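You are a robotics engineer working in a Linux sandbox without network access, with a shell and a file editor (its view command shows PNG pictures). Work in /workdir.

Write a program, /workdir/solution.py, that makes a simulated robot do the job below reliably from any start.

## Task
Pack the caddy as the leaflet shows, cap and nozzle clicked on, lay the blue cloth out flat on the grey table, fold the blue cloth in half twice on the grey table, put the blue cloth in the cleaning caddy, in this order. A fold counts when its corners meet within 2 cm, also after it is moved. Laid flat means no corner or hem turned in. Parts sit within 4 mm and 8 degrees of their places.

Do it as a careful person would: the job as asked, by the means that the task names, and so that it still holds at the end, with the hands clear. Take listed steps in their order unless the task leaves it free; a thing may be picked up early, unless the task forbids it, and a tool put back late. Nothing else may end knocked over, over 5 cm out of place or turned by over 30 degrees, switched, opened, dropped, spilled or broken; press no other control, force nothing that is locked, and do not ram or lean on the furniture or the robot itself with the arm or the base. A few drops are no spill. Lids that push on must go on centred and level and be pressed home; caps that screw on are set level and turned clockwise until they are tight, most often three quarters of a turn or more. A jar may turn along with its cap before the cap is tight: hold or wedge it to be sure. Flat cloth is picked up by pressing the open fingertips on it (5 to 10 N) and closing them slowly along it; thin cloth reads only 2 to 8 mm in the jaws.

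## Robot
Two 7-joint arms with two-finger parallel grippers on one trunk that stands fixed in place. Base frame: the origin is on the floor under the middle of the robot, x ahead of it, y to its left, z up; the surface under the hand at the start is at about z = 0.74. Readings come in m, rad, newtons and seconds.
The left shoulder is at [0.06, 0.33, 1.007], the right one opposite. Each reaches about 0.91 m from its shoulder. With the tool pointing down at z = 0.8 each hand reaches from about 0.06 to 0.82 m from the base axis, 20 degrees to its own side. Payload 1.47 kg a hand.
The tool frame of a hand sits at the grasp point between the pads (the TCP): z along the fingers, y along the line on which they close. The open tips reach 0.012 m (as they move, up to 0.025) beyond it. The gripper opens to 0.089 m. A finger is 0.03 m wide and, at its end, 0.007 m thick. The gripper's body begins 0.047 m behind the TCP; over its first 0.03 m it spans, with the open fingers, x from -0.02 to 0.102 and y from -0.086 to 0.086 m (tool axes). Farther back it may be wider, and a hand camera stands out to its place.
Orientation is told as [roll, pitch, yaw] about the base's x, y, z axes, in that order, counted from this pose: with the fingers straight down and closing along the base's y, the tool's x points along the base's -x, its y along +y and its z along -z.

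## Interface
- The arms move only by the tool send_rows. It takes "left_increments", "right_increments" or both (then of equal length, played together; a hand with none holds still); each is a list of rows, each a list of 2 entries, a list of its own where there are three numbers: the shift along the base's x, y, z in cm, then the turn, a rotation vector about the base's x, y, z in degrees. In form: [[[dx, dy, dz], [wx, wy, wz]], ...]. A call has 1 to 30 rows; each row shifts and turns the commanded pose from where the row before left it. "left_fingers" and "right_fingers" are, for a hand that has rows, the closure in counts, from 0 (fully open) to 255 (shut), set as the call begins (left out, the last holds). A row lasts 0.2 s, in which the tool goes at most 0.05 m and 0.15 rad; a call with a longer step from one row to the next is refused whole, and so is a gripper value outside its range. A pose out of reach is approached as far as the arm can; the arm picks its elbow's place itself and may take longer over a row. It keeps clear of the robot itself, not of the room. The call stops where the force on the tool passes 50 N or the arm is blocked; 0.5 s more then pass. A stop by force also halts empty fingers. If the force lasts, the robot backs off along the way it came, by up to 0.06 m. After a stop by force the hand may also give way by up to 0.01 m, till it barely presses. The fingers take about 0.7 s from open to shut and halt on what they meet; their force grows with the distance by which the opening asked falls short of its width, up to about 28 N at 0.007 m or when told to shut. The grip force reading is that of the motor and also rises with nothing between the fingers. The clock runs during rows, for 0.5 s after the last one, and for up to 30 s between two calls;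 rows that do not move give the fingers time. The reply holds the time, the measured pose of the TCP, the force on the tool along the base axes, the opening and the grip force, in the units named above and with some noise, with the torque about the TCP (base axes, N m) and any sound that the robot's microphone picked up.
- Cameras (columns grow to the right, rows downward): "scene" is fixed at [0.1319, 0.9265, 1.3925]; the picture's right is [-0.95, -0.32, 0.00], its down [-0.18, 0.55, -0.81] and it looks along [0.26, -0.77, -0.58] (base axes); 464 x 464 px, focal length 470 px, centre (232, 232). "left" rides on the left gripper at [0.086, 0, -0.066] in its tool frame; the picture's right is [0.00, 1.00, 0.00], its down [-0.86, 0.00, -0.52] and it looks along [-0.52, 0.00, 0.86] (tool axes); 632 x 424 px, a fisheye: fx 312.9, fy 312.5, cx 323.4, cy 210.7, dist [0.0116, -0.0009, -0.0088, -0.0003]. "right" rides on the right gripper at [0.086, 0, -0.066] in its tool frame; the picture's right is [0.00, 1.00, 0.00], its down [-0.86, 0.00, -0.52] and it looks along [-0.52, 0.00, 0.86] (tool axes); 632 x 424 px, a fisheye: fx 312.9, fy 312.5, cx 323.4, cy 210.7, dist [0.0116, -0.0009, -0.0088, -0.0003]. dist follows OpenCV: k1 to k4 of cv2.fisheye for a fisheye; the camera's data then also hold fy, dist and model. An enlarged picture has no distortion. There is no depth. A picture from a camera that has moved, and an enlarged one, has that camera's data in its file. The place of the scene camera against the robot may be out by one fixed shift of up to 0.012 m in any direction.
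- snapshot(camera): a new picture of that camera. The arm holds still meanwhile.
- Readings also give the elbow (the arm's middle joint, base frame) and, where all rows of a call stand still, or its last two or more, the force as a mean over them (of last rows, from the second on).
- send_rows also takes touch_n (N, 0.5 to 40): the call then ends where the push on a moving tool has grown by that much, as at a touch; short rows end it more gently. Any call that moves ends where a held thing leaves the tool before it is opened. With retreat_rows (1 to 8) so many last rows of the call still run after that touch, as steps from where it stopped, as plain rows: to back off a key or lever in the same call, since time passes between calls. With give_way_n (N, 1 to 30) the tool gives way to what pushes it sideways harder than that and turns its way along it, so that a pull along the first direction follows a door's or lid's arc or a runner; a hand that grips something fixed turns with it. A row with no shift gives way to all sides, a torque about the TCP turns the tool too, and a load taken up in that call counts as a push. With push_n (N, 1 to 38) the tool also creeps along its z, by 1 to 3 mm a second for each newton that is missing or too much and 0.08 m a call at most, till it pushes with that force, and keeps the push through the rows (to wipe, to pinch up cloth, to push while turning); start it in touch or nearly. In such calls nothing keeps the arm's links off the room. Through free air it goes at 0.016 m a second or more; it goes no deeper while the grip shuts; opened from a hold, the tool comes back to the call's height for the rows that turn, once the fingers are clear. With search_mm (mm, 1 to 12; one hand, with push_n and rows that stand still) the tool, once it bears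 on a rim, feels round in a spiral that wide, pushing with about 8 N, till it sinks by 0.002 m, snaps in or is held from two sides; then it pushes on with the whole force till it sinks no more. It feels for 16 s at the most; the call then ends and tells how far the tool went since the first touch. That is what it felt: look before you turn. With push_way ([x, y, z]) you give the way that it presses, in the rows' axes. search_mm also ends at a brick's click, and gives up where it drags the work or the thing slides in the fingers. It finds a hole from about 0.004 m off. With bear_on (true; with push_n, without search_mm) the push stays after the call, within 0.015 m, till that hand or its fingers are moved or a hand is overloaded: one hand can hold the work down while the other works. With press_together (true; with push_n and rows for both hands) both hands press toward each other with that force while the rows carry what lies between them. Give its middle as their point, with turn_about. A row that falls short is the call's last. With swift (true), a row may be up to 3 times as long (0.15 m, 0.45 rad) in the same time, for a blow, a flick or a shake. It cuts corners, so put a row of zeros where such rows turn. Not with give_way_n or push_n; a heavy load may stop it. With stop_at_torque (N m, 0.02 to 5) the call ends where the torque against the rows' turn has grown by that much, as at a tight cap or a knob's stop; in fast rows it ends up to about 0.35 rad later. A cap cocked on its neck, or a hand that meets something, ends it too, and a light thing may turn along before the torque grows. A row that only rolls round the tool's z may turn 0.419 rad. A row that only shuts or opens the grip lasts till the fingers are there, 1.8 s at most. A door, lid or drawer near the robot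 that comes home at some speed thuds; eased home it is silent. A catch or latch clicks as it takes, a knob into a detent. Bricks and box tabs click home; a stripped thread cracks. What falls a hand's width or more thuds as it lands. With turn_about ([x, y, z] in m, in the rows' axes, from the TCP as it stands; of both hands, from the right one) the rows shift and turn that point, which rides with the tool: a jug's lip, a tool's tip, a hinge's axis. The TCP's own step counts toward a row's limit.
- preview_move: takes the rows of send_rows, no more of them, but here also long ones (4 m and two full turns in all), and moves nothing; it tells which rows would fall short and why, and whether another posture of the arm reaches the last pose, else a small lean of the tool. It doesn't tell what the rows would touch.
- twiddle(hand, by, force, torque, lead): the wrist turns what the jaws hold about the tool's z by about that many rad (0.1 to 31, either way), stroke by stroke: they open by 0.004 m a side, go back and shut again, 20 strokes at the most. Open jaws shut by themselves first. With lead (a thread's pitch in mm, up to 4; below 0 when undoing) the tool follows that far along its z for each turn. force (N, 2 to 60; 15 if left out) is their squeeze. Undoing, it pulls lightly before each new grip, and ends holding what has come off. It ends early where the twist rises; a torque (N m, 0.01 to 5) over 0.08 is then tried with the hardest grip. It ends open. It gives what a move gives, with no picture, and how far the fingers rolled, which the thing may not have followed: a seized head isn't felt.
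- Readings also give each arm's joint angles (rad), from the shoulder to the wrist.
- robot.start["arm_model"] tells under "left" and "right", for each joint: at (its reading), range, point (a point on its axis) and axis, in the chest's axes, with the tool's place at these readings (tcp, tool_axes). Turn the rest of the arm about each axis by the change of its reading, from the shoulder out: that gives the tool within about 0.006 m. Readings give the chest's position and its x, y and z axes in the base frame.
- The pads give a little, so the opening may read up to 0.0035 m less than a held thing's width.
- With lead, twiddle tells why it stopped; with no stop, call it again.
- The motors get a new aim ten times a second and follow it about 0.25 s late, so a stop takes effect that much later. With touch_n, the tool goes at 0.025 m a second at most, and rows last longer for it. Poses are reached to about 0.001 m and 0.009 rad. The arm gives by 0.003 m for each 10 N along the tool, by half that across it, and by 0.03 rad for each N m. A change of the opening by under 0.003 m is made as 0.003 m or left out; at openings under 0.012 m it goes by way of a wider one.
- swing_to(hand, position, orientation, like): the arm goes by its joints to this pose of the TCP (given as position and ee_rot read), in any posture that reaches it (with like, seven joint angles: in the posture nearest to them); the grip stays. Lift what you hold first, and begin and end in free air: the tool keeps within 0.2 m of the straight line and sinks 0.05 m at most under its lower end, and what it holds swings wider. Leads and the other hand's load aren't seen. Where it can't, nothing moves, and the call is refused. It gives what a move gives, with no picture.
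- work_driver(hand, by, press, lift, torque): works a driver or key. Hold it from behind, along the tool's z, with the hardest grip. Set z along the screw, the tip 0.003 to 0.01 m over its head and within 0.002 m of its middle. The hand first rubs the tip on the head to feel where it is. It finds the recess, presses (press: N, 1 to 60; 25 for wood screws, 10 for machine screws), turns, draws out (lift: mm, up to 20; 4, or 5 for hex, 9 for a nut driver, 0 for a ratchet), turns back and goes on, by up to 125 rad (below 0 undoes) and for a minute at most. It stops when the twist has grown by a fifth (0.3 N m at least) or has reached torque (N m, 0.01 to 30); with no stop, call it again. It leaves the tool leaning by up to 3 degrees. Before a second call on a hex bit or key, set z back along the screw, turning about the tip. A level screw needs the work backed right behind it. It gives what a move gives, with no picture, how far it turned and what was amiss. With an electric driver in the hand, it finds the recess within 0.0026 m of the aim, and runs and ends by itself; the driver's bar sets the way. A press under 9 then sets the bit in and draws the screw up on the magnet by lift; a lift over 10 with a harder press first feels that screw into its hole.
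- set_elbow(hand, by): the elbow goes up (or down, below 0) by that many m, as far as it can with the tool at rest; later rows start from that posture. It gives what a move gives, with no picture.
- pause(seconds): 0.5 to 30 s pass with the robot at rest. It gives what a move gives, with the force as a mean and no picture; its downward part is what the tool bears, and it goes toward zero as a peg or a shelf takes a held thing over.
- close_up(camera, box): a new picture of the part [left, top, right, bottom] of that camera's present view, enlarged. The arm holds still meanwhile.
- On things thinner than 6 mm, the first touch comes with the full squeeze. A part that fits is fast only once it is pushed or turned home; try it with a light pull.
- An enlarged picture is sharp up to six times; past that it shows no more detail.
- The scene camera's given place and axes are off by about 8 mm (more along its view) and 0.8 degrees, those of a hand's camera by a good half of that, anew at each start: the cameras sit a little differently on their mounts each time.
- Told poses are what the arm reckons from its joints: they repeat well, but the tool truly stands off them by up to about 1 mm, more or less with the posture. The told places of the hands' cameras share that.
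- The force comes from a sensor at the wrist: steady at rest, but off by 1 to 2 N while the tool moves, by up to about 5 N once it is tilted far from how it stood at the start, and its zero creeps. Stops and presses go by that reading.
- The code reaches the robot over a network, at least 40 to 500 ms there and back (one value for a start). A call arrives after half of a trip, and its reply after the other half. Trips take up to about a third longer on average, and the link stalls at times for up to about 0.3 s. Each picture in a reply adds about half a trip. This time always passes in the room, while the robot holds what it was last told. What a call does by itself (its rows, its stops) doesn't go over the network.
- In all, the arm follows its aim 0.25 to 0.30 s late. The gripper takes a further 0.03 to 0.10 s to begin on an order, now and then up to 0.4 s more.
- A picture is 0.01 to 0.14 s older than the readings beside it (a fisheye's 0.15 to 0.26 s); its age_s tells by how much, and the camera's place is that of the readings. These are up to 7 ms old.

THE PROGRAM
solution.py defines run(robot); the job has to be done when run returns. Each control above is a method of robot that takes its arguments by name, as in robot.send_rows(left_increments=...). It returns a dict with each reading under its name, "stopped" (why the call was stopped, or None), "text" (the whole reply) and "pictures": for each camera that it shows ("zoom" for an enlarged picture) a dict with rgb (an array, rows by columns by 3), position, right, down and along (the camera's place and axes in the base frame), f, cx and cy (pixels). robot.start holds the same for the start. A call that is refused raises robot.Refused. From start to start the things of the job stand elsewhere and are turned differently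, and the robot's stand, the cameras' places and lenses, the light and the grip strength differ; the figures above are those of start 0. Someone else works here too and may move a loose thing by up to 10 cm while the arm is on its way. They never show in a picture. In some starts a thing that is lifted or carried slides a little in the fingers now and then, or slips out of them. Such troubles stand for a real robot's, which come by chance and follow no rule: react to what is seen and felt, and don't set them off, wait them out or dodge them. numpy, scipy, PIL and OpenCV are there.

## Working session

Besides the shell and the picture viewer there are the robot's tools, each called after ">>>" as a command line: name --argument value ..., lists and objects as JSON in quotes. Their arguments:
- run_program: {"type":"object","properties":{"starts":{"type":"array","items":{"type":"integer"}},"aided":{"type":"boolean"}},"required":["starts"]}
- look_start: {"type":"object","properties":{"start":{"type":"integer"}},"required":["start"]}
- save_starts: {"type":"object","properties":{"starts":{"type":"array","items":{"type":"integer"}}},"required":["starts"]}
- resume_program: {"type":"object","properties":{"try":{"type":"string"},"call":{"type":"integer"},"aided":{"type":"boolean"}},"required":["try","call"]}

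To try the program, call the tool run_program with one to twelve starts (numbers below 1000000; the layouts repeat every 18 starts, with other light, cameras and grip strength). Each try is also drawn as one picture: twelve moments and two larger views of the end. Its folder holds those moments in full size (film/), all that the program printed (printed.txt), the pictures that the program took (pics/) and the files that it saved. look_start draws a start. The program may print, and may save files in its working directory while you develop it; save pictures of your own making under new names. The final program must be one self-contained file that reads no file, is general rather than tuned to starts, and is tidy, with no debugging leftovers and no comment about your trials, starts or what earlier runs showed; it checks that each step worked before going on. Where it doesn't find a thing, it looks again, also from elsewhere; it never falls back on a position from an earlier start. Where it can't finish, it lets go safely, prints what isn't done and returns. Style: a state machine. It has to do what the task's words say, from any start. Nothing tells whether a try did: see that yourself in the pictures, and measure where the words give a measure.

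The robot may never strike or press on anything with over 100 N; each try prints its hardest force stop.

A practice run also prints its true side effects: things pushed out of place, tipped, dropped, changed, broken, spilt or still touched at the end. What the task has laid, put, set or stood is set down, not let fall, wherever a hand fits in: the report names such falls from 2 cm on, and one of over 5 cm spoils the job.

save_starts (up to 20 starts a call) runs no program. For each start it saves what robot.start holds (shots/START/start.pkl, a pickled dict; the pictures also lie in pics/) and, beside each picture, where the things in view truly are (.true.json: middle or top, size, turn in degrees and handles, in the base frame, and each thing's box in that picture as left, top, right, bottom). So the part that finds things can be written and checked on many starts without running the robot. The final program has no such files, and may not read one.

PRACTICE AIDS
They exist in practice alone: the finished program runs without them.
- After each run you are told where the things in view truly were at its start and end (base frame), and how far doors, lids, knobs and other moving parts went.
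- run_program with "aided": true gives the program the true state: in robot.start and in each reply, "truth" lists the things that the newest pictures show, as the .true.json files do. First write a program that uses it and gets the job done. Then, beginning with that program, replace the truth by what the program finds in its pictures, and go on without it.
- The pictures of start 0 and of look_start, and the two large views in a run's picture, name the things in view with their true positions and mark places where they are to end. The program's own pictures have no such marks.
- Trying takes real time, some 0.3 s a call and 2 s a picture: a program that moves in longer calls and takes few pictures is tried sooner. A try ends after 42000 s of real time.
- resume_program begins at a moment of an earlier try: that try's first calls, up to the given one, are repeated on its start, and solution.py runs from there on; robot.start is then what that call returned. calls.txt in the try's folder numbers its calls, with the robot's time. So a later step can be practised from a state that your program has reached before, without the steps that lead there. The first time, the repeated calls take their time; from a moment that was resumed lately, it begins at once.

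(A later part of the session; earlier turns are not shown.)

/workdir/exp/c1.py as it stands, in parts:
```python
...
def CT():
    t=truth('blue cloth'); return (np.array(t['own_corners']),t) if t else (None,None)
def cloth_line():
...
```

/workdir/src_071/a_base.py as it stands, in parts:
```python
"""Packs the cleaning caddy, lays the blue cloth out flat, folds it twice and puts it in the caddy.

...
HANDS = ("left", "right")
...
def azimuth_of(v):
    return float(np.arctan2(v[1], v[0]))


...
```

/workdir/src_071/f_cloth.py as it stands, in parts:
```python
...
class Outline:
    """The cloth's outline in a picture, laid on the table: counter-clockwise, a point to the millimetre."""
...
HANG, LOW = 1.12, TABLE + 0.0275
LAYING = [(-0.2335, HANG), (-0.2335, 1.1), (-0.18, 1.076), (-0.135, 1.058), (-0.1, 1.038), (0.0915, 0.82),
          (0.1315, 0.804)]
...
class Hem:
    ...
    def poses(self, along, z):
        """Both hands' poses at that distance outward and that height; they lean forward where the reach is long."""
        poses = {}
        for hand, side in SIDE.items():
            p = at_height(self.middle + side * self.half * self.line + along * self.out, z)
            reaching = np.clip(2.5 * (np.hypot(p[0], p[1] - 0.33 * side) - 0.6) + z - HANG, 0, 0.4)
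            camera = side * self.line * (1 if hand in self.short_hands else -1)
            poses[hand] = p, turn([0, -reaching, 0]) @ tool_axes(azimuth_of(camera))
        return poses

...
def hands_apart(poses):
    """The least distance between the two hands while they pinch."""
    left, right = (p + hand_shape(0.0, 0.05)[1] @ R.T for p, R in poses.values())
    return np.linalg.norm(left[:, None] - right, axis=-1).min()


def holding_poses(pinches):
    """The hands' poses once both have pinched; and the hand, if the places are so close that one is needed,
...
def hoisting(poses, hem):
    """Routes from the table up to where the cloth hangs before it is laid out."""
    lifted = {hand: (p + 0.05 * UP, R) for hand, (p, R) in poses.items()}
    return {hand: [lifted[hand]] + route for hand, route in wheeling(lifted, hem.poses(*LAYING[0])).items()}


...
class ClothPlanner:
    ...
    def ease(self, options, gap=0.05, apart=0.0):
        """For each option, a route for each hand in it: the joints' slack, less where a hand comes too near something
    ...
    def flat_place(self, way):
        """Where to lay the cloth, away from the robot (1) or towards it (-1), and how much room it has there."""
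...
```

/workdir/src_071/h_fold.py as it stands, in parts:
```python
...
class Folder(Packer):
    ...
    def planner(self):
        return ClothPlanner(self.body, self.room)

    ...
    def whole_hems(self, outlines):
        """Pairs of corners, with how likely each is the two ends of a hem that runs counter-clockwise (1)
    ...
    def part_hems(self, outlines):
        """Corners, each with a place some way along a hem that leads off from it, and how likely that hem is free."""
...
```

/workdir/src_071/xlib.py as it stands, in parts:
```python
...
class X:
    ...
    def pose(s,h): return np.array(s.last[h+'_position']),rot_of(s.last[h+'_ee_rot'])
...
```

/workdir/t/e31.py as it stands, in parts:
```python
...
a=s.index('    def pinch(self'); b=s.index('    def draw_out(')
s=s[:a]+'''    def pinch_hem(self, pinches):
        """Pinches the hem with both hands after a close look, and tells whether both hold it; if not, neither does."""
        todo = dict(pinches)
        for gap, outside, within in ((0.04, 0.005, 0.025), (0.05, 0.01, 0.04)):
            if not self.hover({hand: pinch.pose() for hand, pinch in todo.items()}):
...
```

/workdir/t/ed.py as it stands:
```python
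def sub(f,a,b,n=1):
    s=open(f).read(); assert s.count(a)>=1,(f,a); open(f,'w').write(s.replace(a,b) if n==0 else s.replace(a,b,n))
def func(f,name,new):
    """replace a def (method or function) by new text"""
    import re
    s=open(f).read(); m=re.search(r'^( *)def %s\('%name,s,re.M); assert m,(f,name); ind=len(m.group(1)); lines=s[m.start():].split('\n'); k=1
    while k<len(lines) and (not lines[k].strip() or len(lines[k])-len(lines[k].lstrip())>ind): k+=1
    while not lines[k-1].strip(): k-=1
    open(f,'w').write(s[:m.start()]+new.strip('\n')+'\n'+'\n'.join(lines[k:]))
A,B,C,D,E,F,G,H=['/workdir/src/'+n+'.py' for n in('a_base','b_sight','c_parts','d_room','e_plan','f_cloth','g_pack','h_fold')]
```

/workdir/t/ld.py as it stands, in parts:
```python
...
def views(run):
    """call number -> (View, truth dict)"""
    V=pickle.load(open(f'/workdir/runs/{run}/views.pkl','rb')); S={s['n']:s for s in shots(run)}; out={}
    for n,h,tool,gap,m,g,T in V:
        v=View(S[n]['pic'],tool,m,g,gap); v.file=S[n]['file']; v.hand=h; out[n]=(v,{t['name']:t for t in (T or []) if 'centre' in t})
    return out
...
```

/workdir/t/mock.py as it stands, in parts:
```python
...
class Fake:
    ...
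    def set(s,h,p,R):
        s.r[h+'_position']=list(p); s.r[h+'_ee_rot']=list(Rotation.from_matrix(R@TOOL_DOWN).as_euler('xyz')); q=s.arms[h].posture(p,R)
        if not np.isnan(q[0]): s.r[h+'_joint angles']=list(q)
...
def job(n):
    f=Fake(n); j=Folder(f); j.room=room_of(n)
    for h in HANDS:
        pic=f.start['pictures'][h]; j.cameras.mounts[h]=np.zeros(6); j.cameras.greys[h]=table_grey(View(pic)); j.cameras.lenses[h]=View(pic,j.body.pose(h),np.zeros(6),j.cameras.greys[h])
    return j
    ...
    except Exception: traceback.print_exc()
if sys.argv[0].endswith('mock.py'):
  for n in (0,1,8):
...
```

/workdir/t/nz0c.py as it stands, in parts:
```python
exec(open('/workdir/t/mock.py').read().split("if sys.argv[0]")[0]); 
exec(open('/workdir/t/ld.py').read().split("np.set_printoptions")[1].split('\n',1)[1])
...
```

View /workdir/v/a.png

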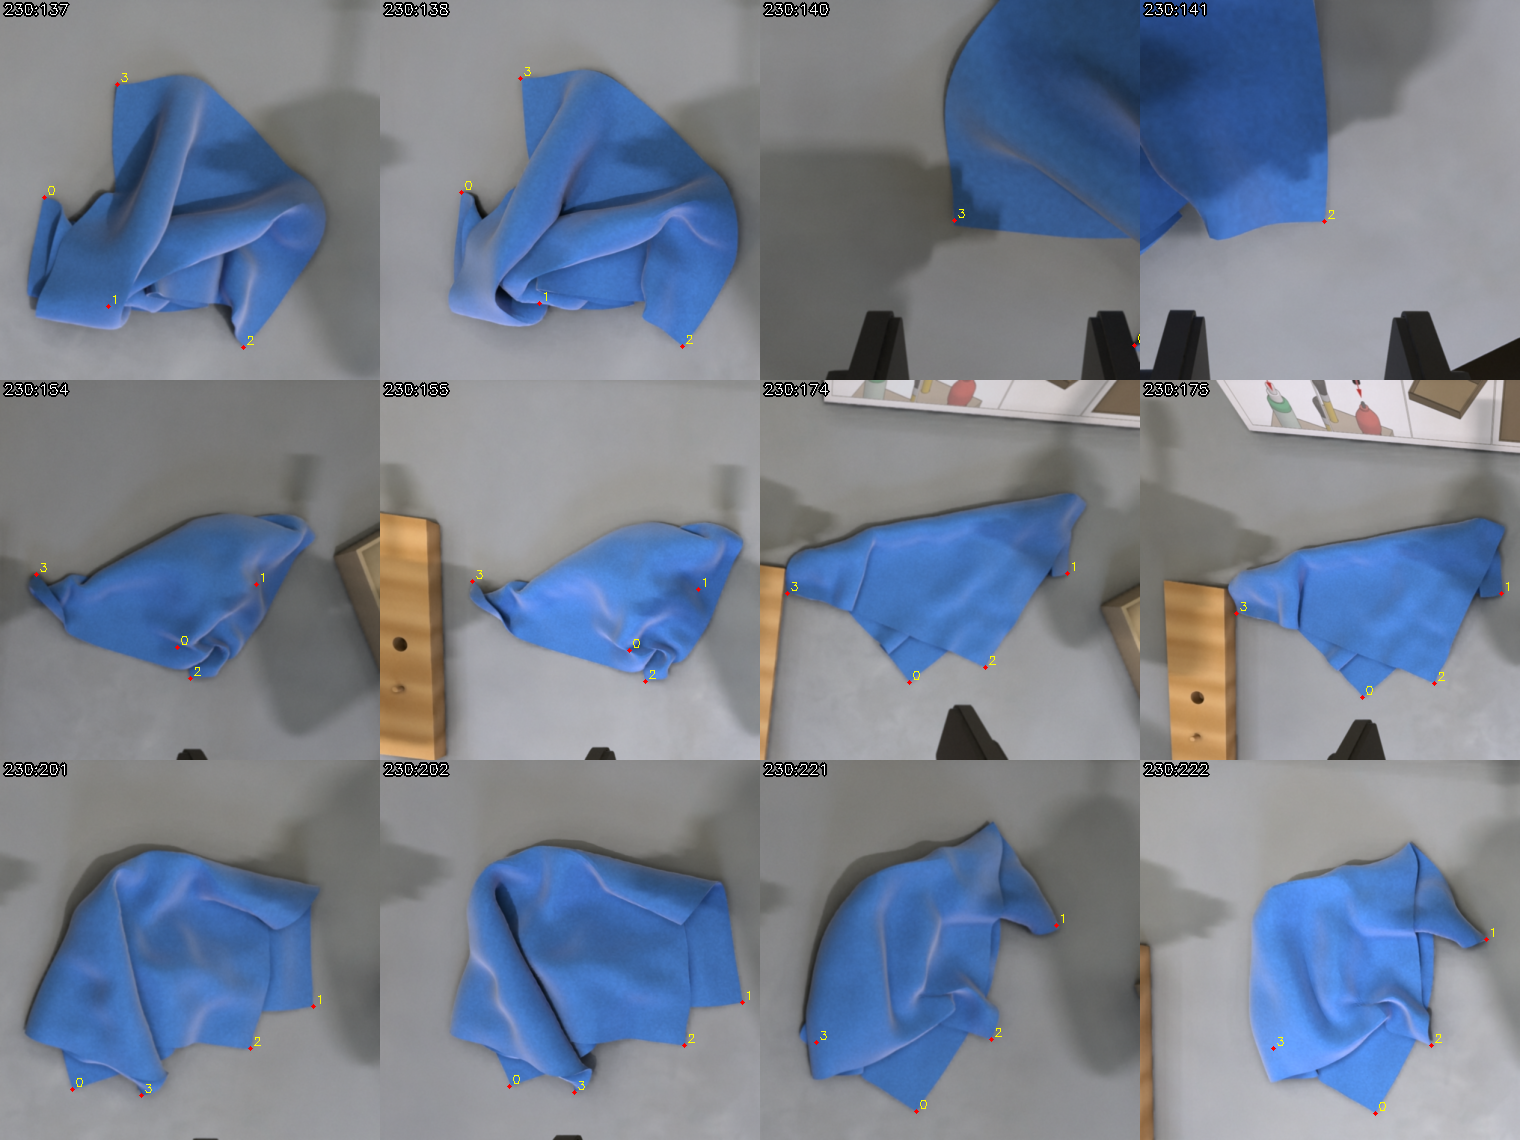

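```bash
cd /workdir && cat t/free.py | head -30; ls shots | head -30 | tr '\n' ' '; cat > t/g1.py <<'E'
import sys
run=sys.argv[1]; ns=[int(a) for a in sys.argv[2].split(',')]; lay=int(run.split('start')[1])%18; top=int(sys.argv[3]) if len(sys.argv)>3 else 8
exec(open('/workdir/t/mock.py').read().split("if sys.argv[0]")[0])
V=views(run); j=job(lay); j.room.parts={}
pl=j.planner()
for n in ns:
    O={'left':Outline(V[n-1][0]),'right':Outline(V[n][0])}; C=np.array(V[n][1]['blue cloth']['own_corners'])
    def nm(p):
        e=np.linalg.norm((C-p.point)[:,:2],axis=1); return ('C%d'%e.argmin() if e.min()<.025 else '--')+('' if p.at_corner else 'P')+'%.2f'%p.score+str(np.round(1000*p.point[:2]).astype(int))
    hems=sorted([*j.whole_hems(O),*j.part_hems(O)],key=lambda h:-h[0]); places={}; print('==',n,len(hems),'area %.2f'%(O['left'].area/.1225)); seen=set(); k=0
    for m,way,pin,half in hems[:80]:
        key=(way,)+tuple((h,tuple(np.round(p.point[:2]/.05)),p.at_corner) for h,p in sorted(pin.items()))
        if key in seen: continue
        seen.add(key); k+=1
        if k>top: break
        sh=tuple(h for h in HANDS if not pin[h].at_corner)
        if way not in places: places[way],_=pl.flat_place(way)
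        hem=replace(places[way],half=half,short_hands=sh); poses,first=holding_poses(pin)
        routes={h:[pin[h].pose()]+r for h,r in hoisting(poses,hem).items()}
        each={h:[round(float(pl.ease([{h:routes[h][i:i+1]}],.04)[0]),2) for i in (0,3,5,7)]+[round(float(pl.ease([{h:routes[h]}],.04)[0]),2)] for h in HANDS}
        print('%.2f/%d L %s R %s apart %.3f ease %.2f'%(m,way,nm(pin['left']),nm(pin['right']),hands_apart(poses),pl.ease([routes],.04,.11)[0]),each)
E
python3 t/g1.py 071_start230 155,175,202,222,244 5
```

```text
exec(open('/workdir/t/ld.py').read())
SH=np.array([[.06,.33,1],[.06,-.33,1]])
def truths(s):
    T={}
    for f in glob.glob(f'/workdir/shots/{s}/pics/*.true.json'):
        d=json.load(open(f)); d=d if isinstance(d,list) else d.get('things',d)
        for t in d:
            if isinstance(t,dict) and 'centre' in t: T[t['name']]=t
    return T
def room_of(st):
    room=Room(SH); L,room.cloth,P=pickle.load(open(f'/workdir/t/room{st}.pkl','rb')); room.slabs={s:Laid(s,*l) for s,l in zip((CADDY,BOARD),L)}
    for q in PARTS: room.parts[q]=seat_of(q,room); room.packed.add(q)
    return room
if __name__=='__main__':
  ims=[]
  for st in range(18):
    room=room_of(st); T=truths(st); im=np.zeros(GRID.shape[:2],np.float32)
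    if st==0: print([(n,t['centre'],t['size'],t['yaw']) for n,t in T.items() if 'size' in t and n not in PN])
    for s,l in room.slabs.items(): paint(im,l.place(s.outline),1)
    for n,t in T.items():
        if 'size' in t and n not in PN and n not in('cleaning caddy','parts board') and t['centre'][2]>.74 and t['centre'][0]>.55 and max(t['size'][:2])<.7:
            paint(im,Laid(None,np.array(t['centre']),np.radians(t['yaw'])).place(Slab.corners(-t['size'][0]/2,-t['size'][1]/2,t['size'][0]/2,t['size'][1]/2)),1)
    im[GRID[...,0]<.2]=1; im[GRID[...,0]>.8]=1; D_=CELL*cv2.distanceTransform(np.uint8(im==0),cv2.DIST_L2,5)
    sq=box_points((-.175,.175),(-.175,.175),(0,0),.025); sq=sq[np.abs(sq).max(1)>.17]; out=[]
    cs=np.array([(x,y,0) for x in np.arange(.38,.58,.005) for y in np.arange(-.2,.25,.005)])
    for yaw in range(-40,50,10):
        cl=look_up(D_,cs[:,None]+sq@turn(np.radians(yaw)*UP).T).min(1); k=(np.minimum(cl,.04)-.02*np.linalg.norm(cs-[.45,0,0],axis=1)).argmax(); out.append((min(cl[k],.04)-.0001*abs(yaw),cl[k],yaw,cs[k]))
    b=max(out,key=lambda o:o[0]); z=out[4]; print(st,'yaw0 cl %.0f at %s | best yaw %d cl %.0f at %s'%(1000*z[1],z[3][:2].round(2),b[2],1000*b[1],b[3][:2].round(2)))
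    v=np.uint8(np.dstack([200-im*120]*3)); 
    for q in PARTS: cv2.circle(v,tuple(np.int32(to_cells(room.parts[q].centre))),8,(0,0,255),-1)
0 1 10 11 12 13 14 15 16 17 18 19 2 20 3 36 37 38 4 5 6 7 8 9 Traceback (most recent call last):
  File "/workdir/t/g1.py", line 4, in <module>
    V=views(run); j=job(lay); j.room.parts={}
  File "<string>", line 57, in views
FileNotFoundError: [Errno 2] No such file or directory: '/workdir/runs/<function run at 0x7fe891608e00>/views.pkl'
```

```bash
cd /workdir && sed -i 's/^run=sys.argv\[1\]/RUN=sys.argv[1]/; s/int(run.split/int(RUN.split/; s/V=views(run)/V=views(RUN)/; s/; j.room.parts={}//' t/g1.py && python3 t/g1.py 071_start230 155,175,202,222,244 5; sed -n 1,284p src/a_base.py | sed -n 60,284p
```

```text
== 155 64 area 0.35
0.34/1 L --P0.59[523 167] R --0.19[555 -86] apart 0.103 ease 0.30 {'left': [0.3, 0.3, 0.3, 0.3, 0.3], 'right': [0.3, 0.3, 0.3, 0.3, 0.3]}
0.32/1 L --P0.64[551 114] R --0.19[555 -86] apart 0.045 ease 0.30 {'left': [0.3, 0.3, 0.3, 0.3, 0.3], 'right': [0.3, 0.3, 0.3, 0.3, 0.3]}
0.31/1 L --P0.46[528 158] R --0.19[555 -86] apart 0.093 ease 0.30 {'left': [0.3, 0.3, 0.3, 0.3, 0.3], 'right': [0.3, 0.3, 0.3, 0.3, 0.3]}
0.25/1 L --P0.39[571  58] R --0.19[555 -86] apart 0.015 ease 0.06 {'left': [0.3, 0.3, 0.3, 0.3, 0.3], 'right': [0.3, 0.3, 0.3, 0.3, 0.3]}
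0.20/1 L --P-0.16[518 175] R --0.19[555 -86] apart 0.113 ease 0.30 {'left': [0.3, 0.3, 0.3, 0.3, 0.3], 'right': [0.3, 0.3, 0.3, 0.3, 0.3]}
== 175 95 area 0.45
0.35/1 L --P0.59[649  95] R C10.33[571 -68] apart 0.044 ease 0.30 {'left': [0.3, 0.3, 0.3, 0.3, 0.3], 'right': [0.3, 0.3, 0.3, 0.3, 0.3]}
0.34/1 L --P0.62[654  66] R C10.33[571 -68] apart 0.024 ease 0.12 {'left': [0.3, 0.3, 0.3, 0.3, 0.3], 'right': [0.3, 0.3, 0.3, 0.3, 0.3]}
0.33/-1 L --P0.36[530 261] R C00.95[420 139] apart 0.038 ease -1.00 {'left': [0.3, 0.3, 0.3, 0.3, 0.3], 'right': [0.3, 0.3, 0.3, -1.0, -1.0]}
0.31/-1 L C00.86[419 140] R --P0.68[470  18] apart 0.004 ease -1.00 {'left': [0.3, 0.3, 0.3, 0.3, 0.3], 'right': [0.3, 0.3, 0.3, -1.0, -1.0]}
0.30/1 L --P0.56[662  16] R C10.33[571 -68] apart 0.005 ease -0.18 {'left': [0.3, 0.3, 0.3, 0.3, 0.3], 'right': [0.3, 0.3, 0.3, 0.3, 0.3]}
== 202 125 area 0.32
0.45/1 L --P0.48[636  79] R C10.88[505 -58] apart 0.042 ease 0.30 {'left': [0.3, 0.3, 0.3, 0.3, 0.3], 'right': [0.3, 0.3, 0.3, 0.3, 0.3]}
0.43/1 L --P0.42[634  70] R C10.88[505 -58] apart 0.048 ease 0.30 {'left': [0.3, 0.3, 0.3, 0.3, 0.3], 'right': [0.3, 0.3, 0.3, 0.3, 0.3]}
0.41/1 L --P0.15[637 137] R C10.88[505 -58] apart 0.072 ease 0.30 {'left': [0.3, 0.3, 0.3, 0.3, 0.3], 'right': [0.3, 0.3, 0.3, 0.3, 0.3]}
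0.36/1 L --P0.15[625  31] R C10.88[505 -58] apart 0.010 ease 0.03 {'left': [0.3, 0.3, 0.3, 0.3, 0.3], 'right': [0.3, 0.3, 0.3, 0.3, 0.3]}
0.34/1 L --P0.08[623  21] R C10.88[505 -58] apart 0.004 ease -0.04 {'left': [0.3, 0.3, 0.3, 0.3, 0.3], 'right': [0.3, 0.3, 0.3, 0.3, 0.3]}
== 222 118 area 0.31
0.34/-1 L C3P0.63[461 207] R C00.93[399  89] apart 0.003 ease -1.00 {'left': [0.3, 0.3, 0.3, 0.3, 0.3], 'right': [0.3, 0.3, 0.3, -1.0, -1.0]}
0.32/-1 L --P0.37[638 159] R --0.76[434 200] apart 0.038 ease -1.00 {'left': [0.3, 0.3, 0.3, 0.3, 0.3], 'right': [0.3, 0.3, 0.3, -1.0, -1.0]}
0.31/-1 L --P0.69[540 210] R C00.93[399  89] apart 0.023 ease -1.00 {'left': [0.3, 0.3, 0.3, 0.3, 0.3], 'right': [0.3, 0.3, 0.3, -1.0, -1.0]}
0.30/-1 L --P0.57[520 212] R C00.93[399  89] apart 0.014 ease -1.00 {'left': [0.3, 0.3, 0.3, 0.3, 0.3], 'right': [0.3, 0.3, 0.3, -1.0, -1.0]}
0.26/1 L --P0.65[550 208] R ---0.12[676  39] apart 0.059 ease -0.50 {'left': [0.02, 0.21, 0.3, 0.3, -0.5], 'right': [0.25, 0.3, 0.3, 0.3, 0.09]}
== 244 96 area 0.43
0.40/1 L --P0.58[646 142] R C10.50[514 -43] apart 0.078 ease 0.30 {'left': [0.3, 0.3, 0.3, 0.3, 0.3], 'right': [0.3, 0.3, 0.3, 0.3, 0.3]}
0.38/1 L --P0.55[645 122] R C10.50[514 -43] apart 0.059 ease 0.30 {'left': [0.3, 0.3, 0.3, 0.3, 0.3], 'right': [0.3, 0.3, 0.3, 0.3, 0.3]}
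0.36/-1 L --P0.47[530 236] R C00.92[375  78] apart 0.060 ease -1.00 {'left': [0.3, 0.3, 0.3, 0.3, 0.3], 'right': [0.3, 0.3, 0.3, -1.0, -1.0]}
0.32/-1 L --P0.84[416  56] R C10.50[514 -43] apart 0.044 ease -1.00 {'left': [0.03, 0.23, 0.3, 0.3, -0.5], 'right': [0.3, 0.3, 0.3, -1.0, -1.0]}
0.30/1 L --P0.28[643  72] R C10.50[514 -43] apart 0.019 ease 0.20 {'left': [0.3, 0.3, 0.3, 0.3, 0.3], 'right': [0.3, 0.3, 0.3, 0.3, 0.3]}
    """Fingers down with the camera towards that azimuth; a positive lean lifts the camera."""
    x = heading(camera_side)
    return np.column_stack([x, np.cross(-UP, x), -UP]) @ turn([0.0, lean, 0.0])


def tip_length(gap):
    """How far the fingertips reach beyond the TCP at that opening."""
    return float(np.sqrt(0.055 ** 2 - (gap / 2 - 0.008) ** 2) - 0.0289)


def other(hand):
    return "left" if hand == "right" else "right"


# ---------------------------------------------------------------- the arms

class Arm:
    """Kinematics of one arm, from the model that the robot hands out; it works on many poses at once."""

    def __init__(self, start, hand):
        model = start["arm_model"][hand]
        chest, axes = np.array(start["chest position"]), np.array(start["chest axes"])
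        self.zero = np.array(model["at"])
        self.points = np.array(model["point"]) @ axes + chest
        self.axes = unit(np.array(model["axis"]) @ axes)
        self.skews = np.cross(np.eye(3), self.axes[:, None])
        self.tcp = np.array(model["tcp"]) @ axes + chest
        self.tool = Rotation.from_matrix((np.array(model["tool_axes"]) @ axes).T).as_matrix()
        self.shoulder = self.points[0]
        self.low, self.high = np.array(model["range"]).T
        self.low[[3, 5]], self.high[5] = (0.7, -1.2), 2.7

    def forward(self, q):
        R, t = np.tile(np.eye(3), (len(q), 1, 1)), np.zeros((len(q), 3))
        points, axes = np.empty((2, len(q), 7, 3))
        for i, skew in enumerate(self.skews):
            points[:, i], axes[:, i] = R @ self.points[i] + t, R @ self.axes[i]
            by = (q[:, i] - self.zero[i])[:, None, None]
            R = R @ (np.eye(3) + np.sin(by) * skew + (1 - np.cos(by)) * skew @ skew)
            t = points[:, i] - R @ self.points[i]
        return R @ self.tcp + t, R @ self.tool, points, axes

    def postures(self, p, R):
        """Joint angles for poses, with the elbow up and the wrist bent down; not a number where out of reach."""
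        away = p - 0.25 * R[..., 2] - self.shoulder
        q = np.tile([0.0, 0.0, 0.0, 1.9, 0.0, 1.24, 0.0], (len(p), 1))
        q[:, 0] = np.arctan2(away[:, 1], away[:, 0])
        _, tool, _, axes = self.forward(q)
        across = unit(R[..., 1] - R[:, 2:, 1] * (R[..., 2] - UP) / np.minimum(R[:, 2:, 2] - 1, -0.1))
        q[:, 6] = np.arctan2((np.cross(tool[..., 1], across) * axes[:, 6]).sum(1), (tool[..., 1] * across).sum(1))
        todo = np.flatnonzero(np.linalg.norm(away, axis=1) < 0.73)
        solved = np.zeros(len(p), bool)
        for _ in range(20):
            if not len(todo):
                break
            tcp, tool, points, axes = self.forward(q[todo])
            error = np.c_[p[todo] - tcp, 0.25 * rotvec(R[todo] @ tool.transpose(0, 2, 1)), -0.05 * q[todo, 2]]
            J = np.dstack([np.cross(axes, tcp[:, None] - points), 0.25 * axes, 0 * axes[..., :1]])
            J[:, 2, 6] = 0.05
            step = np.linalg.solve(J @ J.transpose(0, 2, 1) + 2e-4 * np.eye(7), J @ error[..., None])[..., 0]
            q[todo] += step * np.minimum(1.0, 0.6 / (np.abs(step).max(1, keepdims=True) + 1e-9))
            q[:, :6] = np.clip(q[:, :6], self.low[:6], self.high[:6])
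            solved[todo] = np.abs(error[:, :6]).max(1) < 5e-4
            todo = todo[~solved[todo]]
        q[:, 6] = (q[:, 6] + np.pi) % (2 * np.pi) - np.pi
        return np.where(solved[:, None], q, np.nan)

    def posture(self, p, R):
        return self.postures(np.array([p], float), np.array([R]))[0]

    def track(self, q, path):
        """The postures that the arm passes through on rows, where it always moves its joints as little as it can."""
        postures = [q]
        for (p, R), share in product(path, (0.5, 1.0)):
            tcp, tool, points, axes = (a[0] for a in self.forward(postures[-1][None]))
            J = np.c_[np.cross(axes, tcp - points), axes]
            error = share * np.r_[p - tcp, rotvec(R @ tool.T)]
            postures.append(postures[-1] + J @ np.linalg.solve(J.T @ J + 1e-4 * np.eye(6), error))
        return np.array(postures)

    def elbow(self, q):
        return self.forward(q[None])[2][0, 3]

    def spine(self, q):
        """Points along the arm from the shoulder to the hand."""
        joints = self.forward(np.nan_to_num(q))[2]
        links = [np.linspace(joints[:, a], joints[:, b], 6, axis=1) for a, b in ((0, 3), (3, 5), (5, 6))]
        return np.concatenate(links, 1)

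    def slack(self, q):
        """Room left in the tightest joint, in rad; below zero where the pose can't be held."""
        return np.nan_to_num(np.minimum(q - self.low, self.high - q).min(-1), nan=-1.0)


class Body:
    """Moves the two arms and keeps the newest readings."""

    STEP, TURN = 0.048, 0.145

    def __init__(self, robot):
        self.robot = robot
        self.reading = robot.start
        self.arms = {hand: Arm(robot.start, hand) for hand in HANDS}

    def call(self, name, **arguments):
        reply = getattr(self.robot, name)(**arguments)
        if "left_position" in reply:
            self.reading = reply
        return reply

    def pose(self, hand):
        R = Rotation.from_euler("xyz", self.reading[hand + "_ee_rot"]).as_matrix() @ TOOL_DOWN
        return np.array(self.reading[hand + "_position"]), R

    def at(self, hand):
        return np.array(self.reading[hand + "_position"])

    def joints(self, hand):
        return np.array(self.reading[hand + "_joint angles"])

    def gap(self, hand):
        return self.reading[hand + "_finger_gap"]

    def grips(self, hand):
        return self.reading[hand + "_grip_force"] > 12

    def force(self, hand):
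        return np.array(self.reading[hand + "_force"])

    def has_bumped(self, hand):
        """Whether the last move ended against something in the room."""
        stopped = self.reading["stopped"] or ""
        return np.linalg.norm(self.force(hand)) > 12 or "force" in stopped or "outside" in stopped

    def is_held_up(self):
        """Whether the last move fell short because the robot was in its own way."""
        return "would meet" in self.reading["text"]

    def follow(self, paths, gaps=None, **options):
        """Plays lists of poses, a row each; gaps sets the jaws' openings as it begins."""
        count = max(len(path) for path in paths.values())
        rows = {}
        for hand, path in paths.items():
            poses = [self.pose(hand)] + list(path) + [path[-1]] * (count - len(path))
            rows[hand] = [[(100 * (b[0] - a[0])).tolist(), np.degrees(rotvec(b[1] @ a[1].T)).tolist()]
                          for a, b in zip(poses, poses[1:])]
        for first in range(0, count, 30):
            arguments = {hand + "_increments": rows[hand][first:first + 30] for hand in rows}
            for hand, gap in (gaps or {}).items():
                arguments[hand + "_fingers"] = int(np.clip(round(255 * (1 - gap / FULL_GAP)), 0, 255))
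            reply = self.call("send_rows", **arguments, **options)
            if reply["stopped"]:
                break
        return reply

    def line(self, start, end, count):
        swing = rotvec(end[1] @ start[1].T)
        return [(start[0] + s * (end[0] - start[0]), turn(s * swing) @ start[1])
                for s in np.arange(1, count + 1) / count]

    def rows_needed(self, start, end, step):
        return max(1, int(np.ceil(max(np.linalg.norm(end[0] - start[0]) / step,
                                      np.linalg.norm(rotvec(end[1] @ start[1].T)) / self.TURN))))

    def through(self, routes, step=STEP):
        """Rows along straight legs through the given poses, the hands keeping pace leg by leg."""
        paths = {hand: [] for hand in routes}
        last = {hand: self.pose(hand) for hand in routes}
        for leg in range(max(len(route) for route in routes.values())):
            ends = {hand: route[min(leg, len(route) - 1)] for hand, route in routes.items()}
            ends = {hand: (np.asarray(p, float), last[hand][1] if R is None else R) for hand, (p, R) in ends.items()}
            count = max(self.rows_needed(last[hand], ends[hand], step) for hand in routes)
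            for hand in routes:
                paths[hand] += self.line(last[hand], ends[hand], count)
            last = ends
        return paths

    def rows_along(self, hand, poses, step=STEP):
        """Rows at an even pace along a chain of poses, keeping its sharp corners."""
        poses = [self.pose(hand)] + poses
        path, kept = [], poses[0]
        for pose, after in zip(poses[1:], poses[2:] + [None]):
            straight = after is not None and angle(pose[0] - kept[0], after[0] - pose[0]) < 0.5
            passed_by = straight and self.rows_needed(kept, after, step) == 1
            if not passed_by and not np.allclose(pose[0], kept[0], atol=1e-6):
                path, kept = path + self.line(kept, pose, self.rows_needed(kept, pose, step)), pose
        return path

    def move(self, hand, p, R=None, gap=None, step=STEP, **options):
        return self.follow(self.through({hand: [(p, R)]}, step), None if gap is None else {hand: gap}, **options)

    def still(self, hands, rows, gaps=None, **options):
        return self.follow({hand: [self.pose(hand)] * rows for hand in hands}, gaps, **options)

    def way_round(self, hand, p, R, pieces=10):
        """Poses on the way to a pose that keep the joints off their stops."""
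        arm, now = self.arms[hand], self.joints(hand)
        goal = arm.posture(p, R)
        if np.isnan(goal[0]):
            return self.line(self.pose(hand), (p, R), pieces)
        shares = np.arange(pieces + 1)[:, None] / pieces
        places, turns, _, _ = arm.forward(now + shares * (goal - now))
        places[:, 2] = self.at(hand)[2] + shares[:, 0] * (p[2] - self.at(hand)[2])
        return list(zip(places[1:-1], turns[1:-1])) + [(p, R)]

    def keeps_posture(self, hand, path):
        """Whether those rows leave the elbow up and the joints off their stops."""
        arm = self.arms[hand]
        passed, usual = arm.track(self.joints(hand), path), arm.posture(*path[-1])
        return np.isnan(usual[0]) or (np.abs(passed[4:, [0, 6]]).max(initial=0) < arm.high[0] - 0.02
                                      and arm.slack(passed[-1]) > min(0.15, arm.slack(usual) - 0.08)
                                      and arm.elbow(passed[-1])[2] > arm.elbow(usual)[2] - 0.1)

    def swing(self, hand, p, R):
        """Goes by the joints into the usual posture for a pose, and tells whether the robot would."""
        like, orientation = self.arms[hand].posture(p, R), Rotation.from_matrix(R @ TOOL_DOWN).as_euler("xyz")
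        arguments = {"position": np.asarray(p).tolist(), "orientation": orientation.tolist(), "like": like.tolist()}
        try:
            return not np.isnan(like[0]) and not self.call("swing_to", hand=hand, **arguments)["stopped"]
        except self.robot.Refused:
            return False

    def is_at(self, hand, p, R, within=0.003):
        now, turned = self.pose(hand)
        return np.linalg.norm(now - p) < within and np.linalg.norm(rotvec(R @ turned.T)) < 12 * within
```

```bash
cd /workdir && cat > t/g2.py <<'E'
import sys
exec(open('/workdir/t/mock.py').read().split("if sys.argv[0]")[0])
for lay in range(18):
    j=job(lay); pl=j.planner(); a,ra=pl.flat_place(1); h,r=pl.flat_place(-1)
    print(lay,'+',np.round(1000*a.middle[:2]),'%d'%(1000*ra),'-',np.round(1000*h.middle[:2]),'yaw %d room %d'%(np.degrees(azimuth_of(-h.out)),1000*r),[round(float(pl.ease([replace(h,half=x).routes(LAYING[:1])],.04,.11)[0]),2) for x in (.157,.135,.11,.08)],[round(float(pl.ease([replace(h,half=x,short_hands=s).routes(LAYING[:1])],.04,.11)[0]),2) for x in (.11,.08) for s in (('left',),('right',))])
E
python3 t/g2.py
```

```text
0 + [460. -40.] 33 - [470. -25.] yaw 12 room 37 [0.26, 0.24, 0.2, 0.12] [0.2, 0.2, 0.12, 0.12]
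1 + [460.  85.] 32 - [480.  85.] yaw 0 room 32 [0.21, 0.11, -1.0, -1.0] [-1.0, -1.0, -1.0, -1.0]
2 + [460.  45.] 35 - [490.  35.] yaw 0 room 33 [0.27, 0.24, 0.13, -1.0] [0.13, 0.13, -1.0, -1.0]
3 + [460. -20.] 38 - [460. -35.] yaw 0 room 37 [0.3, 0.3, 0.27, 0.21] [0.27, 0.27, 0.21, 0.21]
4 + [460. 120.] 38 - [480. 110.] yaw -6 room 35 [0.26, 0.21, 0.09, -1.0] [0.09, 0.09, -1.0, -1.0]
5 + [460.  55.] 35 - [490.  55.] yaw 0 room 35 [0.24, 0.16, 0.01, -1.0] [0.01, 0.01, -1.0, -1.0]
6 + [460.   0.] 39 - [470.   0.] yaw 0 room 38 [0.3, 0.3, 0.3, 0.25] [0.3, 0.3, 0.25, 0.25]
7 + [460.   0.] 56 - [470.   0.] yaw 0 room 40 [0.3, 0.3, 0.3, 0.25] [0.3, 0.3, 0.25, 0.25]
8 + [450.   0.] -8 - [480.   0.] yaw -6 room -5 [0.27, 0.24, 0.17, 0.05] [0.17, 0.17, 0.05, 0.05]
9 + [460.   0.] 56 - [470.   0.] yaw 0 room 40 [0.3, 0.3, 0.3, 0.25] [0.3, 0.3, 0.25, 0.25]
10 + [460.   0.] 42 - [470.   0.] yaw 0 room 40 [0.3, 0.3, 0.3, 0.25] [0.3, 0.3, 0.25, 0.25]
11 + [460.   0.] 56 - [470.   0.] yaw 0 room 40 [0.3, 0.3, 0.3, 0.25] [0.3, 0.3, 0.25, 0.25]
12 + [460.   0.] 53 - [470.   0.] yaw 0 room 40 [0.3, 0.3, 0.3, 0.25] [0.3, 0.3, 0.25, 0.25]
13 + [450.  35.] 29 - [460.  35.] yaw 6 room 30 [0.27, 0.24, 0.19, 0.07] [0.19, 0.19, 0.07, 0.07]
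14 + [460.  95.] 38 - [480.  95.] yaw 0 room 38 [0.17, 0.04, -1.0, -1.0] [-1.0, -1.0, -1.0, -1.0]
15 + [460. -15.] 35 - [470.   0.] yaw -6 room 36 [0.29, 0.27, 0.23, 0.17] [0.23, 0.23, 0.17, 0.17]
16 + [460.   0.] 56 - [470.   0.] yaw 0 room 40 [0.3, 0.3, 0.3, 0.25] [0.3, 0.3, 0.25, 0.25]
17 + [460.   0.] 47 - [470.   0.] yaw 0 room 40 [0.3, 0.3, 0.3, 0.25] [0.3, 0.3, 0.25, 0.25]
```

```bash
cd /workdir
python3 - <<'E'
exec(open('t/ed.py').read())
sub(F,"+ z - HANG, 0, 0.4)","+ z - HANG, 0, 0.6)")
E
python3 t/g2.py
```

```text
0 + [460. -40.] 33 - [470. -25.] yaw 12 room 37 [0.26, 0.24, 0.21, 0.17] [0.21, 0.21, 0.17, 0.17]
1 + [460.  85.] 32 - [490.  85.] yaw 0 room 32 [0.18, 0.13, 0.05, -1.0] [0.05, 0.05, -1.0, -1.0]
2 + [460.  45.] 35 - [490.  35.] yaw 0 room 33 [0.27, 0.24, 0.19, 0.11] [0.19, 0.18, 0.11, 0.11]
3 + [460. -20.] 38 - [460. -35.] yaw 0 room 37 [0.3, 0.3, 0.27, 0.21] [0.27, 0.27, 0.21, 0.21]
4 + [460. 120.] 38 - [480. 110.] yaw -6 room 35 [0.26, 0.21, 0.13, 0.02] [0.13, 0.13, 0.02, 0.02]
5 + [460.  55.] 35 - [490.  55.] yaw 0 room 35 [0.24, 0.2, 0.15, 0.06] [0.15, 0.15, 0.06, 0.06]
6 + [460.   0.] 39 - [470.   0.] yaw 0 room 38 [0.3, 0.3, 0.3, 0.25] [0.3, 0.3, 0.25, 0.25]
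7 + [460.   0.] 56 - [470.   0.] yaw 0 room 40 [0.3, 0.3, 0.3, 0.25] [0.3, 0.3, 0.25, 0.25]
8 + [450.   0.] -8 - [480.   0.] yaw -6 room -5 [0.27, 0.24, 0.2, 0.15] [0.21, 0.2, 0.15, 0.15]
9 + [460.   0.] 56 - [470.   0.] yaw 0 room 40 [0.3, 0.3, 0.3, 0.25] [0.3, 0.3, 0.25, 0.25]
10 + [460.   0.] 42 - [470.   0.] yaw 0 room 40 [0.3, 0.3, 0.3, 0.25] [0.3, 0.3, 0.25, 0.25]
11 + [460.   0.] 56 - [470.   0.] yaw 0 room 40 [0.3, 0.3, 0.3, 0.25] [0.3, 0.3, 0.25, 0.25]
12 + [460.   0.] 53 - [470.   0.] yaw 0 room 40 [0.3, 0.3, 0.3, 0.25] [0.3, 0.3, 0.25, 0.25]
13 + [450.  35.] 29 - [460.  35.] yaw 6 room 30 [0.27, 0.24, 0.19, 0.12] [0.19, 0.19, 0.12, 0.13]
14 + [460.  95.] 38 - [480.  95.] yaw 0 room 38 [0.19, 0.14, 0.06, -1.0] [0.06, 0.06, -1.0, -1.0]
15 + [460. -15.] 35 - [470.   0.] yaw -6 room 36 [0.29, 0.27, 0.23, 0.18] [0.23, 0.23, 0.18, 0.18]
16 + [460.   0.] 56 - [470.   0.] yaw 0 room 40 [0.3, 0.3, 0.3, 0.25] [0.3, 0.3, 0.25, 0.25]
17 + [460.   0.] 47 - [470.   0.] yaw 0 room 40 [0.3, 0.3, 0.3, 0.25] [0.3, 0.3, 0.25, 0.25]
```

```bash
cd /workdir && python3 - <<'E'
exec(open('t/ed.py').read())
sub(F,"+ z - HANG, 0, 0.6)","+ z - HANG, 0, 0.5)")
s=open('t/g2.py').read().split("    print(lay")[0]+"""    hs=[replace(h,half=x,middle=h.middle+.7*(.135-x)*h.out) for x in (.135,.11,.08)]
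    print(lay,[[round(float(pl.ease([k.routes(S)],.04,.11)[0]),2) for S in (LAYING[:1],LAYING+[(.185,.804)])] for k in hs])
"""
open('t/g2.py','w').write(s)
E
python3 t/g2.py; sed -n 1,140p src/g_pack.py
```

```text
0 [[0.24, 0.24], [0.27, 0.26], [0.28, 0.24]]
1 [[0.13, 0.13], [0.12, 0.12], [0.1, 0.1]]
2 [[0.24, 0.24], [0.24, 0.24], [0.23, 0.23]]
3 [[0.3, 0.21], [0.3, 0.22], [0.3, 0.25]]
4 [[0.21, 0.18], [0.18, 0.14], [0.14, 0.11]]
5 [[0.2, 0.2], [0.2, 0.2], [0.19, 0.19]]
6 [[0.3, 0.3], [0.3, 0.3], [0.3, 0.3]]
7 [[0.3, 0.3], [0.3, 0.3], [0.3, 0.3]]
8 [[0.24, 0.24], [0.25, 0.25], [0.26, 0.26]]
9 [[0.3, 0.3], [0.3, 0.3], [0.3, 0.3]]
10 [[0.3, 0.3], [0.3, 0.3], [0.3, 0.3]]
11 [[0.3, 0.3], [0.3, 0.3], [0.3, 0.3]]
12 [[0.3, 0.3], [0.3, 0.3], [0.3, 0.3]]
13 [[0.24, 0.22], [0.24, 0.24], [0.24, 0.24]]
14 [[0.14, 0.14], [0.12, 0.12], [0.1, 0.1]]
15 [[0.27, 0.27], [0.28, 0.28], [0.29, 0.29]]
16 [[0.3, 0.3], [0.3, 0.3], [0.3, 0.3]]
17 [[0.3, 0.3], [0.3, 0.3], [0.3, 0.3]]


# ---------------------------------------------------------------- moving about

class GiveUp(Exception):
    """The job can't be finished; the message says why."""


def overhead(x, y, z=1.16, lean=31):
    """The pose that has the hand's camera over that point; at the usual lean it looks straight down."""
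    R = tool_axes(0.0, np.radians(lean))
    return np.array([x, y, z]) - R @ [0.086, 0, -0.066], R


def is_low(R):
    """Whether a hand turned like that sees what is before it at a grazing angle."""
    return R[2, 2] > -0.62 or R[2, 0] < -0.3


LOAD_HEADROOM = 0.045
PARKED = {hand: (np.array([0.25, 0.64 * side, 1.02]), tool_axes(0.6 * side)) for hand, side in SIDE.items()}
LOOKOUTS = [(0.42, 0.33), (0.58, 0.2), (0.34, 0.0), (0.42, -0.4), (0.58, -0.15), (0.34, 0.47), (0.52, 0.5),
            (0.5, -0.58)]


class Worker:
    """What every stage of the job needs: safe travel, looking round, and a count of attempts."""

    def __init__(self, robot):
        self.body = Body(robot)
        self.cameras = Cameras(self.body)
        self.room = Room([arm.shoulder for arm in self.body.arms.values()])
        self.attempts = Counter()

    def attempt(self, what, limit):
        self.attempts[what] += 1
        if self.attempts[what] > limit:
            raise GiveUp(f"could not {what}")
        return self.attempts[what]

    def go(self, routes, step=Body.STEP, gap=None, **options):
        gaps = None if gap is None else dict.fromkeys(routes, gap)
        return self.body.follow(self.body.through(routes, step), gaps, **options)

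    def shift(self, hands, shifts, step=Body.STEP, gap=None, **options):
        """Moves the hands through places that are given from where each of them is."""
        routes = {hand: [(self.body.at(hand) + shift, None) for shift in shifts] for hand in hands}
        return self.go(routes, step, gap, **options)

    def off_shoulder(self, hand, places, turns):
        """Those places on a way, moved forward where the fingers or the camera would cut close by the other arm."""
        x, y, _ = (np.array([places, places + turns @ [0.1, 0, -0.06]]) - self.body.arms[other(hand)].shoulder).T
        apart, ramp = np.hypot(x, y), 0.03 * np.arange(len(places))[:, None]
        keep = np.minimum(np.minimum(apart[0] + ramp, apart[-1] + ramp[::-1]), 0.26)
        short = (np.sqrt(np.maximum(keep ** 2 - y ** 2, 0)) - x) * (apart < keep - 1e-6)
        return places + short.max(1, initial=0)[:, None] * heading(0)

    def route(self, hand, p, R, obstacles, load):
        """Poses from here to there, raised wherever the hand would pass too close over something; a load gets more
        room, since it may swing down between the pads."""
        way = [self.body.pose(hand)] + self.body.way_round(hand, p, R, 12)
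        places, turns = (np.array(column) for column in zip(*way))
        places = self.off_shoulder(hand, places, turns)
        points = np.concatenate(hand_shape(0.03, max(self.body.gap(hand), 0.03) if load is not None else FULL_GAP))
        points, headroom = (points, 0.02) if load is None else (np.r_[points, load], LOAD_HEADROOM)
        lifts = np.maximum(headroom - obstacles.clearance(places, turns, points, 0.02), 0)
        lifts = np.max([np.roll(np.pad(lifts, 1), by) for by in (-1, 0, 1)], axis=0)[1:-1]
        return list(zip(places + lifts[:, None] * UP, turns)) + [(p, R)]

    def change_posture(self, hand, p, R):
        """Lifts the hand well clear and swings the arm into its usual posture on the way to a pose."""
        def aloft(p, R):
            places = np.linspace(at_height(p, 1.02), [0.42, 0.25 * SIDE[hand], 1.02], 6)
            arm = self.body.arms[hand]
            return places[np.minimum(arm.slack(arm.postures(places, np.array([R] * 6))), 0.25).argmax()], R

        here, turned = self.body.pose(hand)
        if here[2] < 1.0:
            rising = [(at_height(here, max(here[2], 0.93)), None), aloft(here, turned)]
            self.go({hand: rising})
        self.body.swing(hand, *aloft(p, R))

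    def path_to(self, hand, p, R, obstacles, load):
        path = self.body.rows_along(hand, self.route(hand, p, R, obstacles, load)) + [(p, R)] * 2
        if self.body.keeps_posture(hand, path):
            return path
        self.change_posture(hand, p, R)
        return self.body.rows_along(hand, self.route(hand, p, R, obstacles, load)) + [(p, R)] * 2

    def travel(self, goals, load=None, but=(), gaps=None):
        """Takes hands to poses clear of everything known, and tells whether they got there. A hand that is held up by
        the robot itself is drawn out into the open, so that its next way starts free."""
        away = {hand: goal for hand, goal in goals.items() if not self.body.is_at(hand, *goal)}
        gaps = gaps or {}
        paths = {hand: [goals[hand]] * 2 for hand, gap in gaps.items() if abs(self.body.gap(hand) - gap) > 0.003}
        if away:
            obstacles = Obstacles(self.room.heights(but))
            paths |= {hand: self.path_to(hand, *goal, obstacles, load) for hand, goal in away.items()}
        if paths and self.body.follow(paths, {hand: gap for hand, gap in gaps.items() if hand in paths})["stopped"]:
            return False
        for hand, goal in goals.items():
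            if not self.body.is_at(hand, *goal, 0.005) and self.body.is_at(hand, *goal, 0.03):
                self.body.move(hand, *goal)
            elif list(paths) == [hand] and self.body.is_held_up() and self.body.at(hand)[2] > 0.88:
                self.shift([hand], [0.07 * heading(0)])
        return all(self.body.is_at(hand, *goal, 0.005) for hand, goal in goals.items())

    def park(self, hand):
        """Takes a hand out of the other's way."""
        for _ in range(3):
            if not self.body.is_at(hand, *PARKED[hand], 0.03):
                self.travel({hand: PARKED[hand]}, gaps={hand: FULL_GAP})
            if SIDE[hand] * self.body.at(hand)[1] > 0.5:
                return
        raise GiveUp(f"could not take the {hand} hand out of the other's way")

    def look_down_on(self, x, y):
        hand = "left" if y >= 0 else "right"
        if SIDE[hand] * self.body.at(other(hand))[1] > -0.3 or abs(y) < 0.1:
            self.park(other(hand))
        self.travel({hand: overhead(x, y)}, gaps={hand: FULL_GAP})
        return self.cameras.look(hand)

    def see_slab(self, slab, view, hidden=False):
        """Finds the caddy or the board anew in a wide view; what is packed in the caddy moves with it."""
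        rough = spot_slab(slab, view, self.room)
        laid = fit_slab(rough, view, self.room.hides(view) | hidden)
        if rough.score > 0.45 and laid.score > 0.55:
            self.room.lay(laid)
        return rough.score > 0.45 and laid.score > 0.55

    def confirm_slab(self, slab, view, hidden):
        """Tells whether a view shows the caddy or the board about where it was, and notes its exact place."""
        laid = fit_slab(self.room.slabs[slab], view, self.room.hides(view) | hidden)
        if laid.score > 0.55:
            self.room.lay(laid)
        return laid.score > 0.55

    def push_board(self, side, costs, distance):
        """Pushes against one of the board's long sides with the shut fingers of the left hand, at the best of those
```

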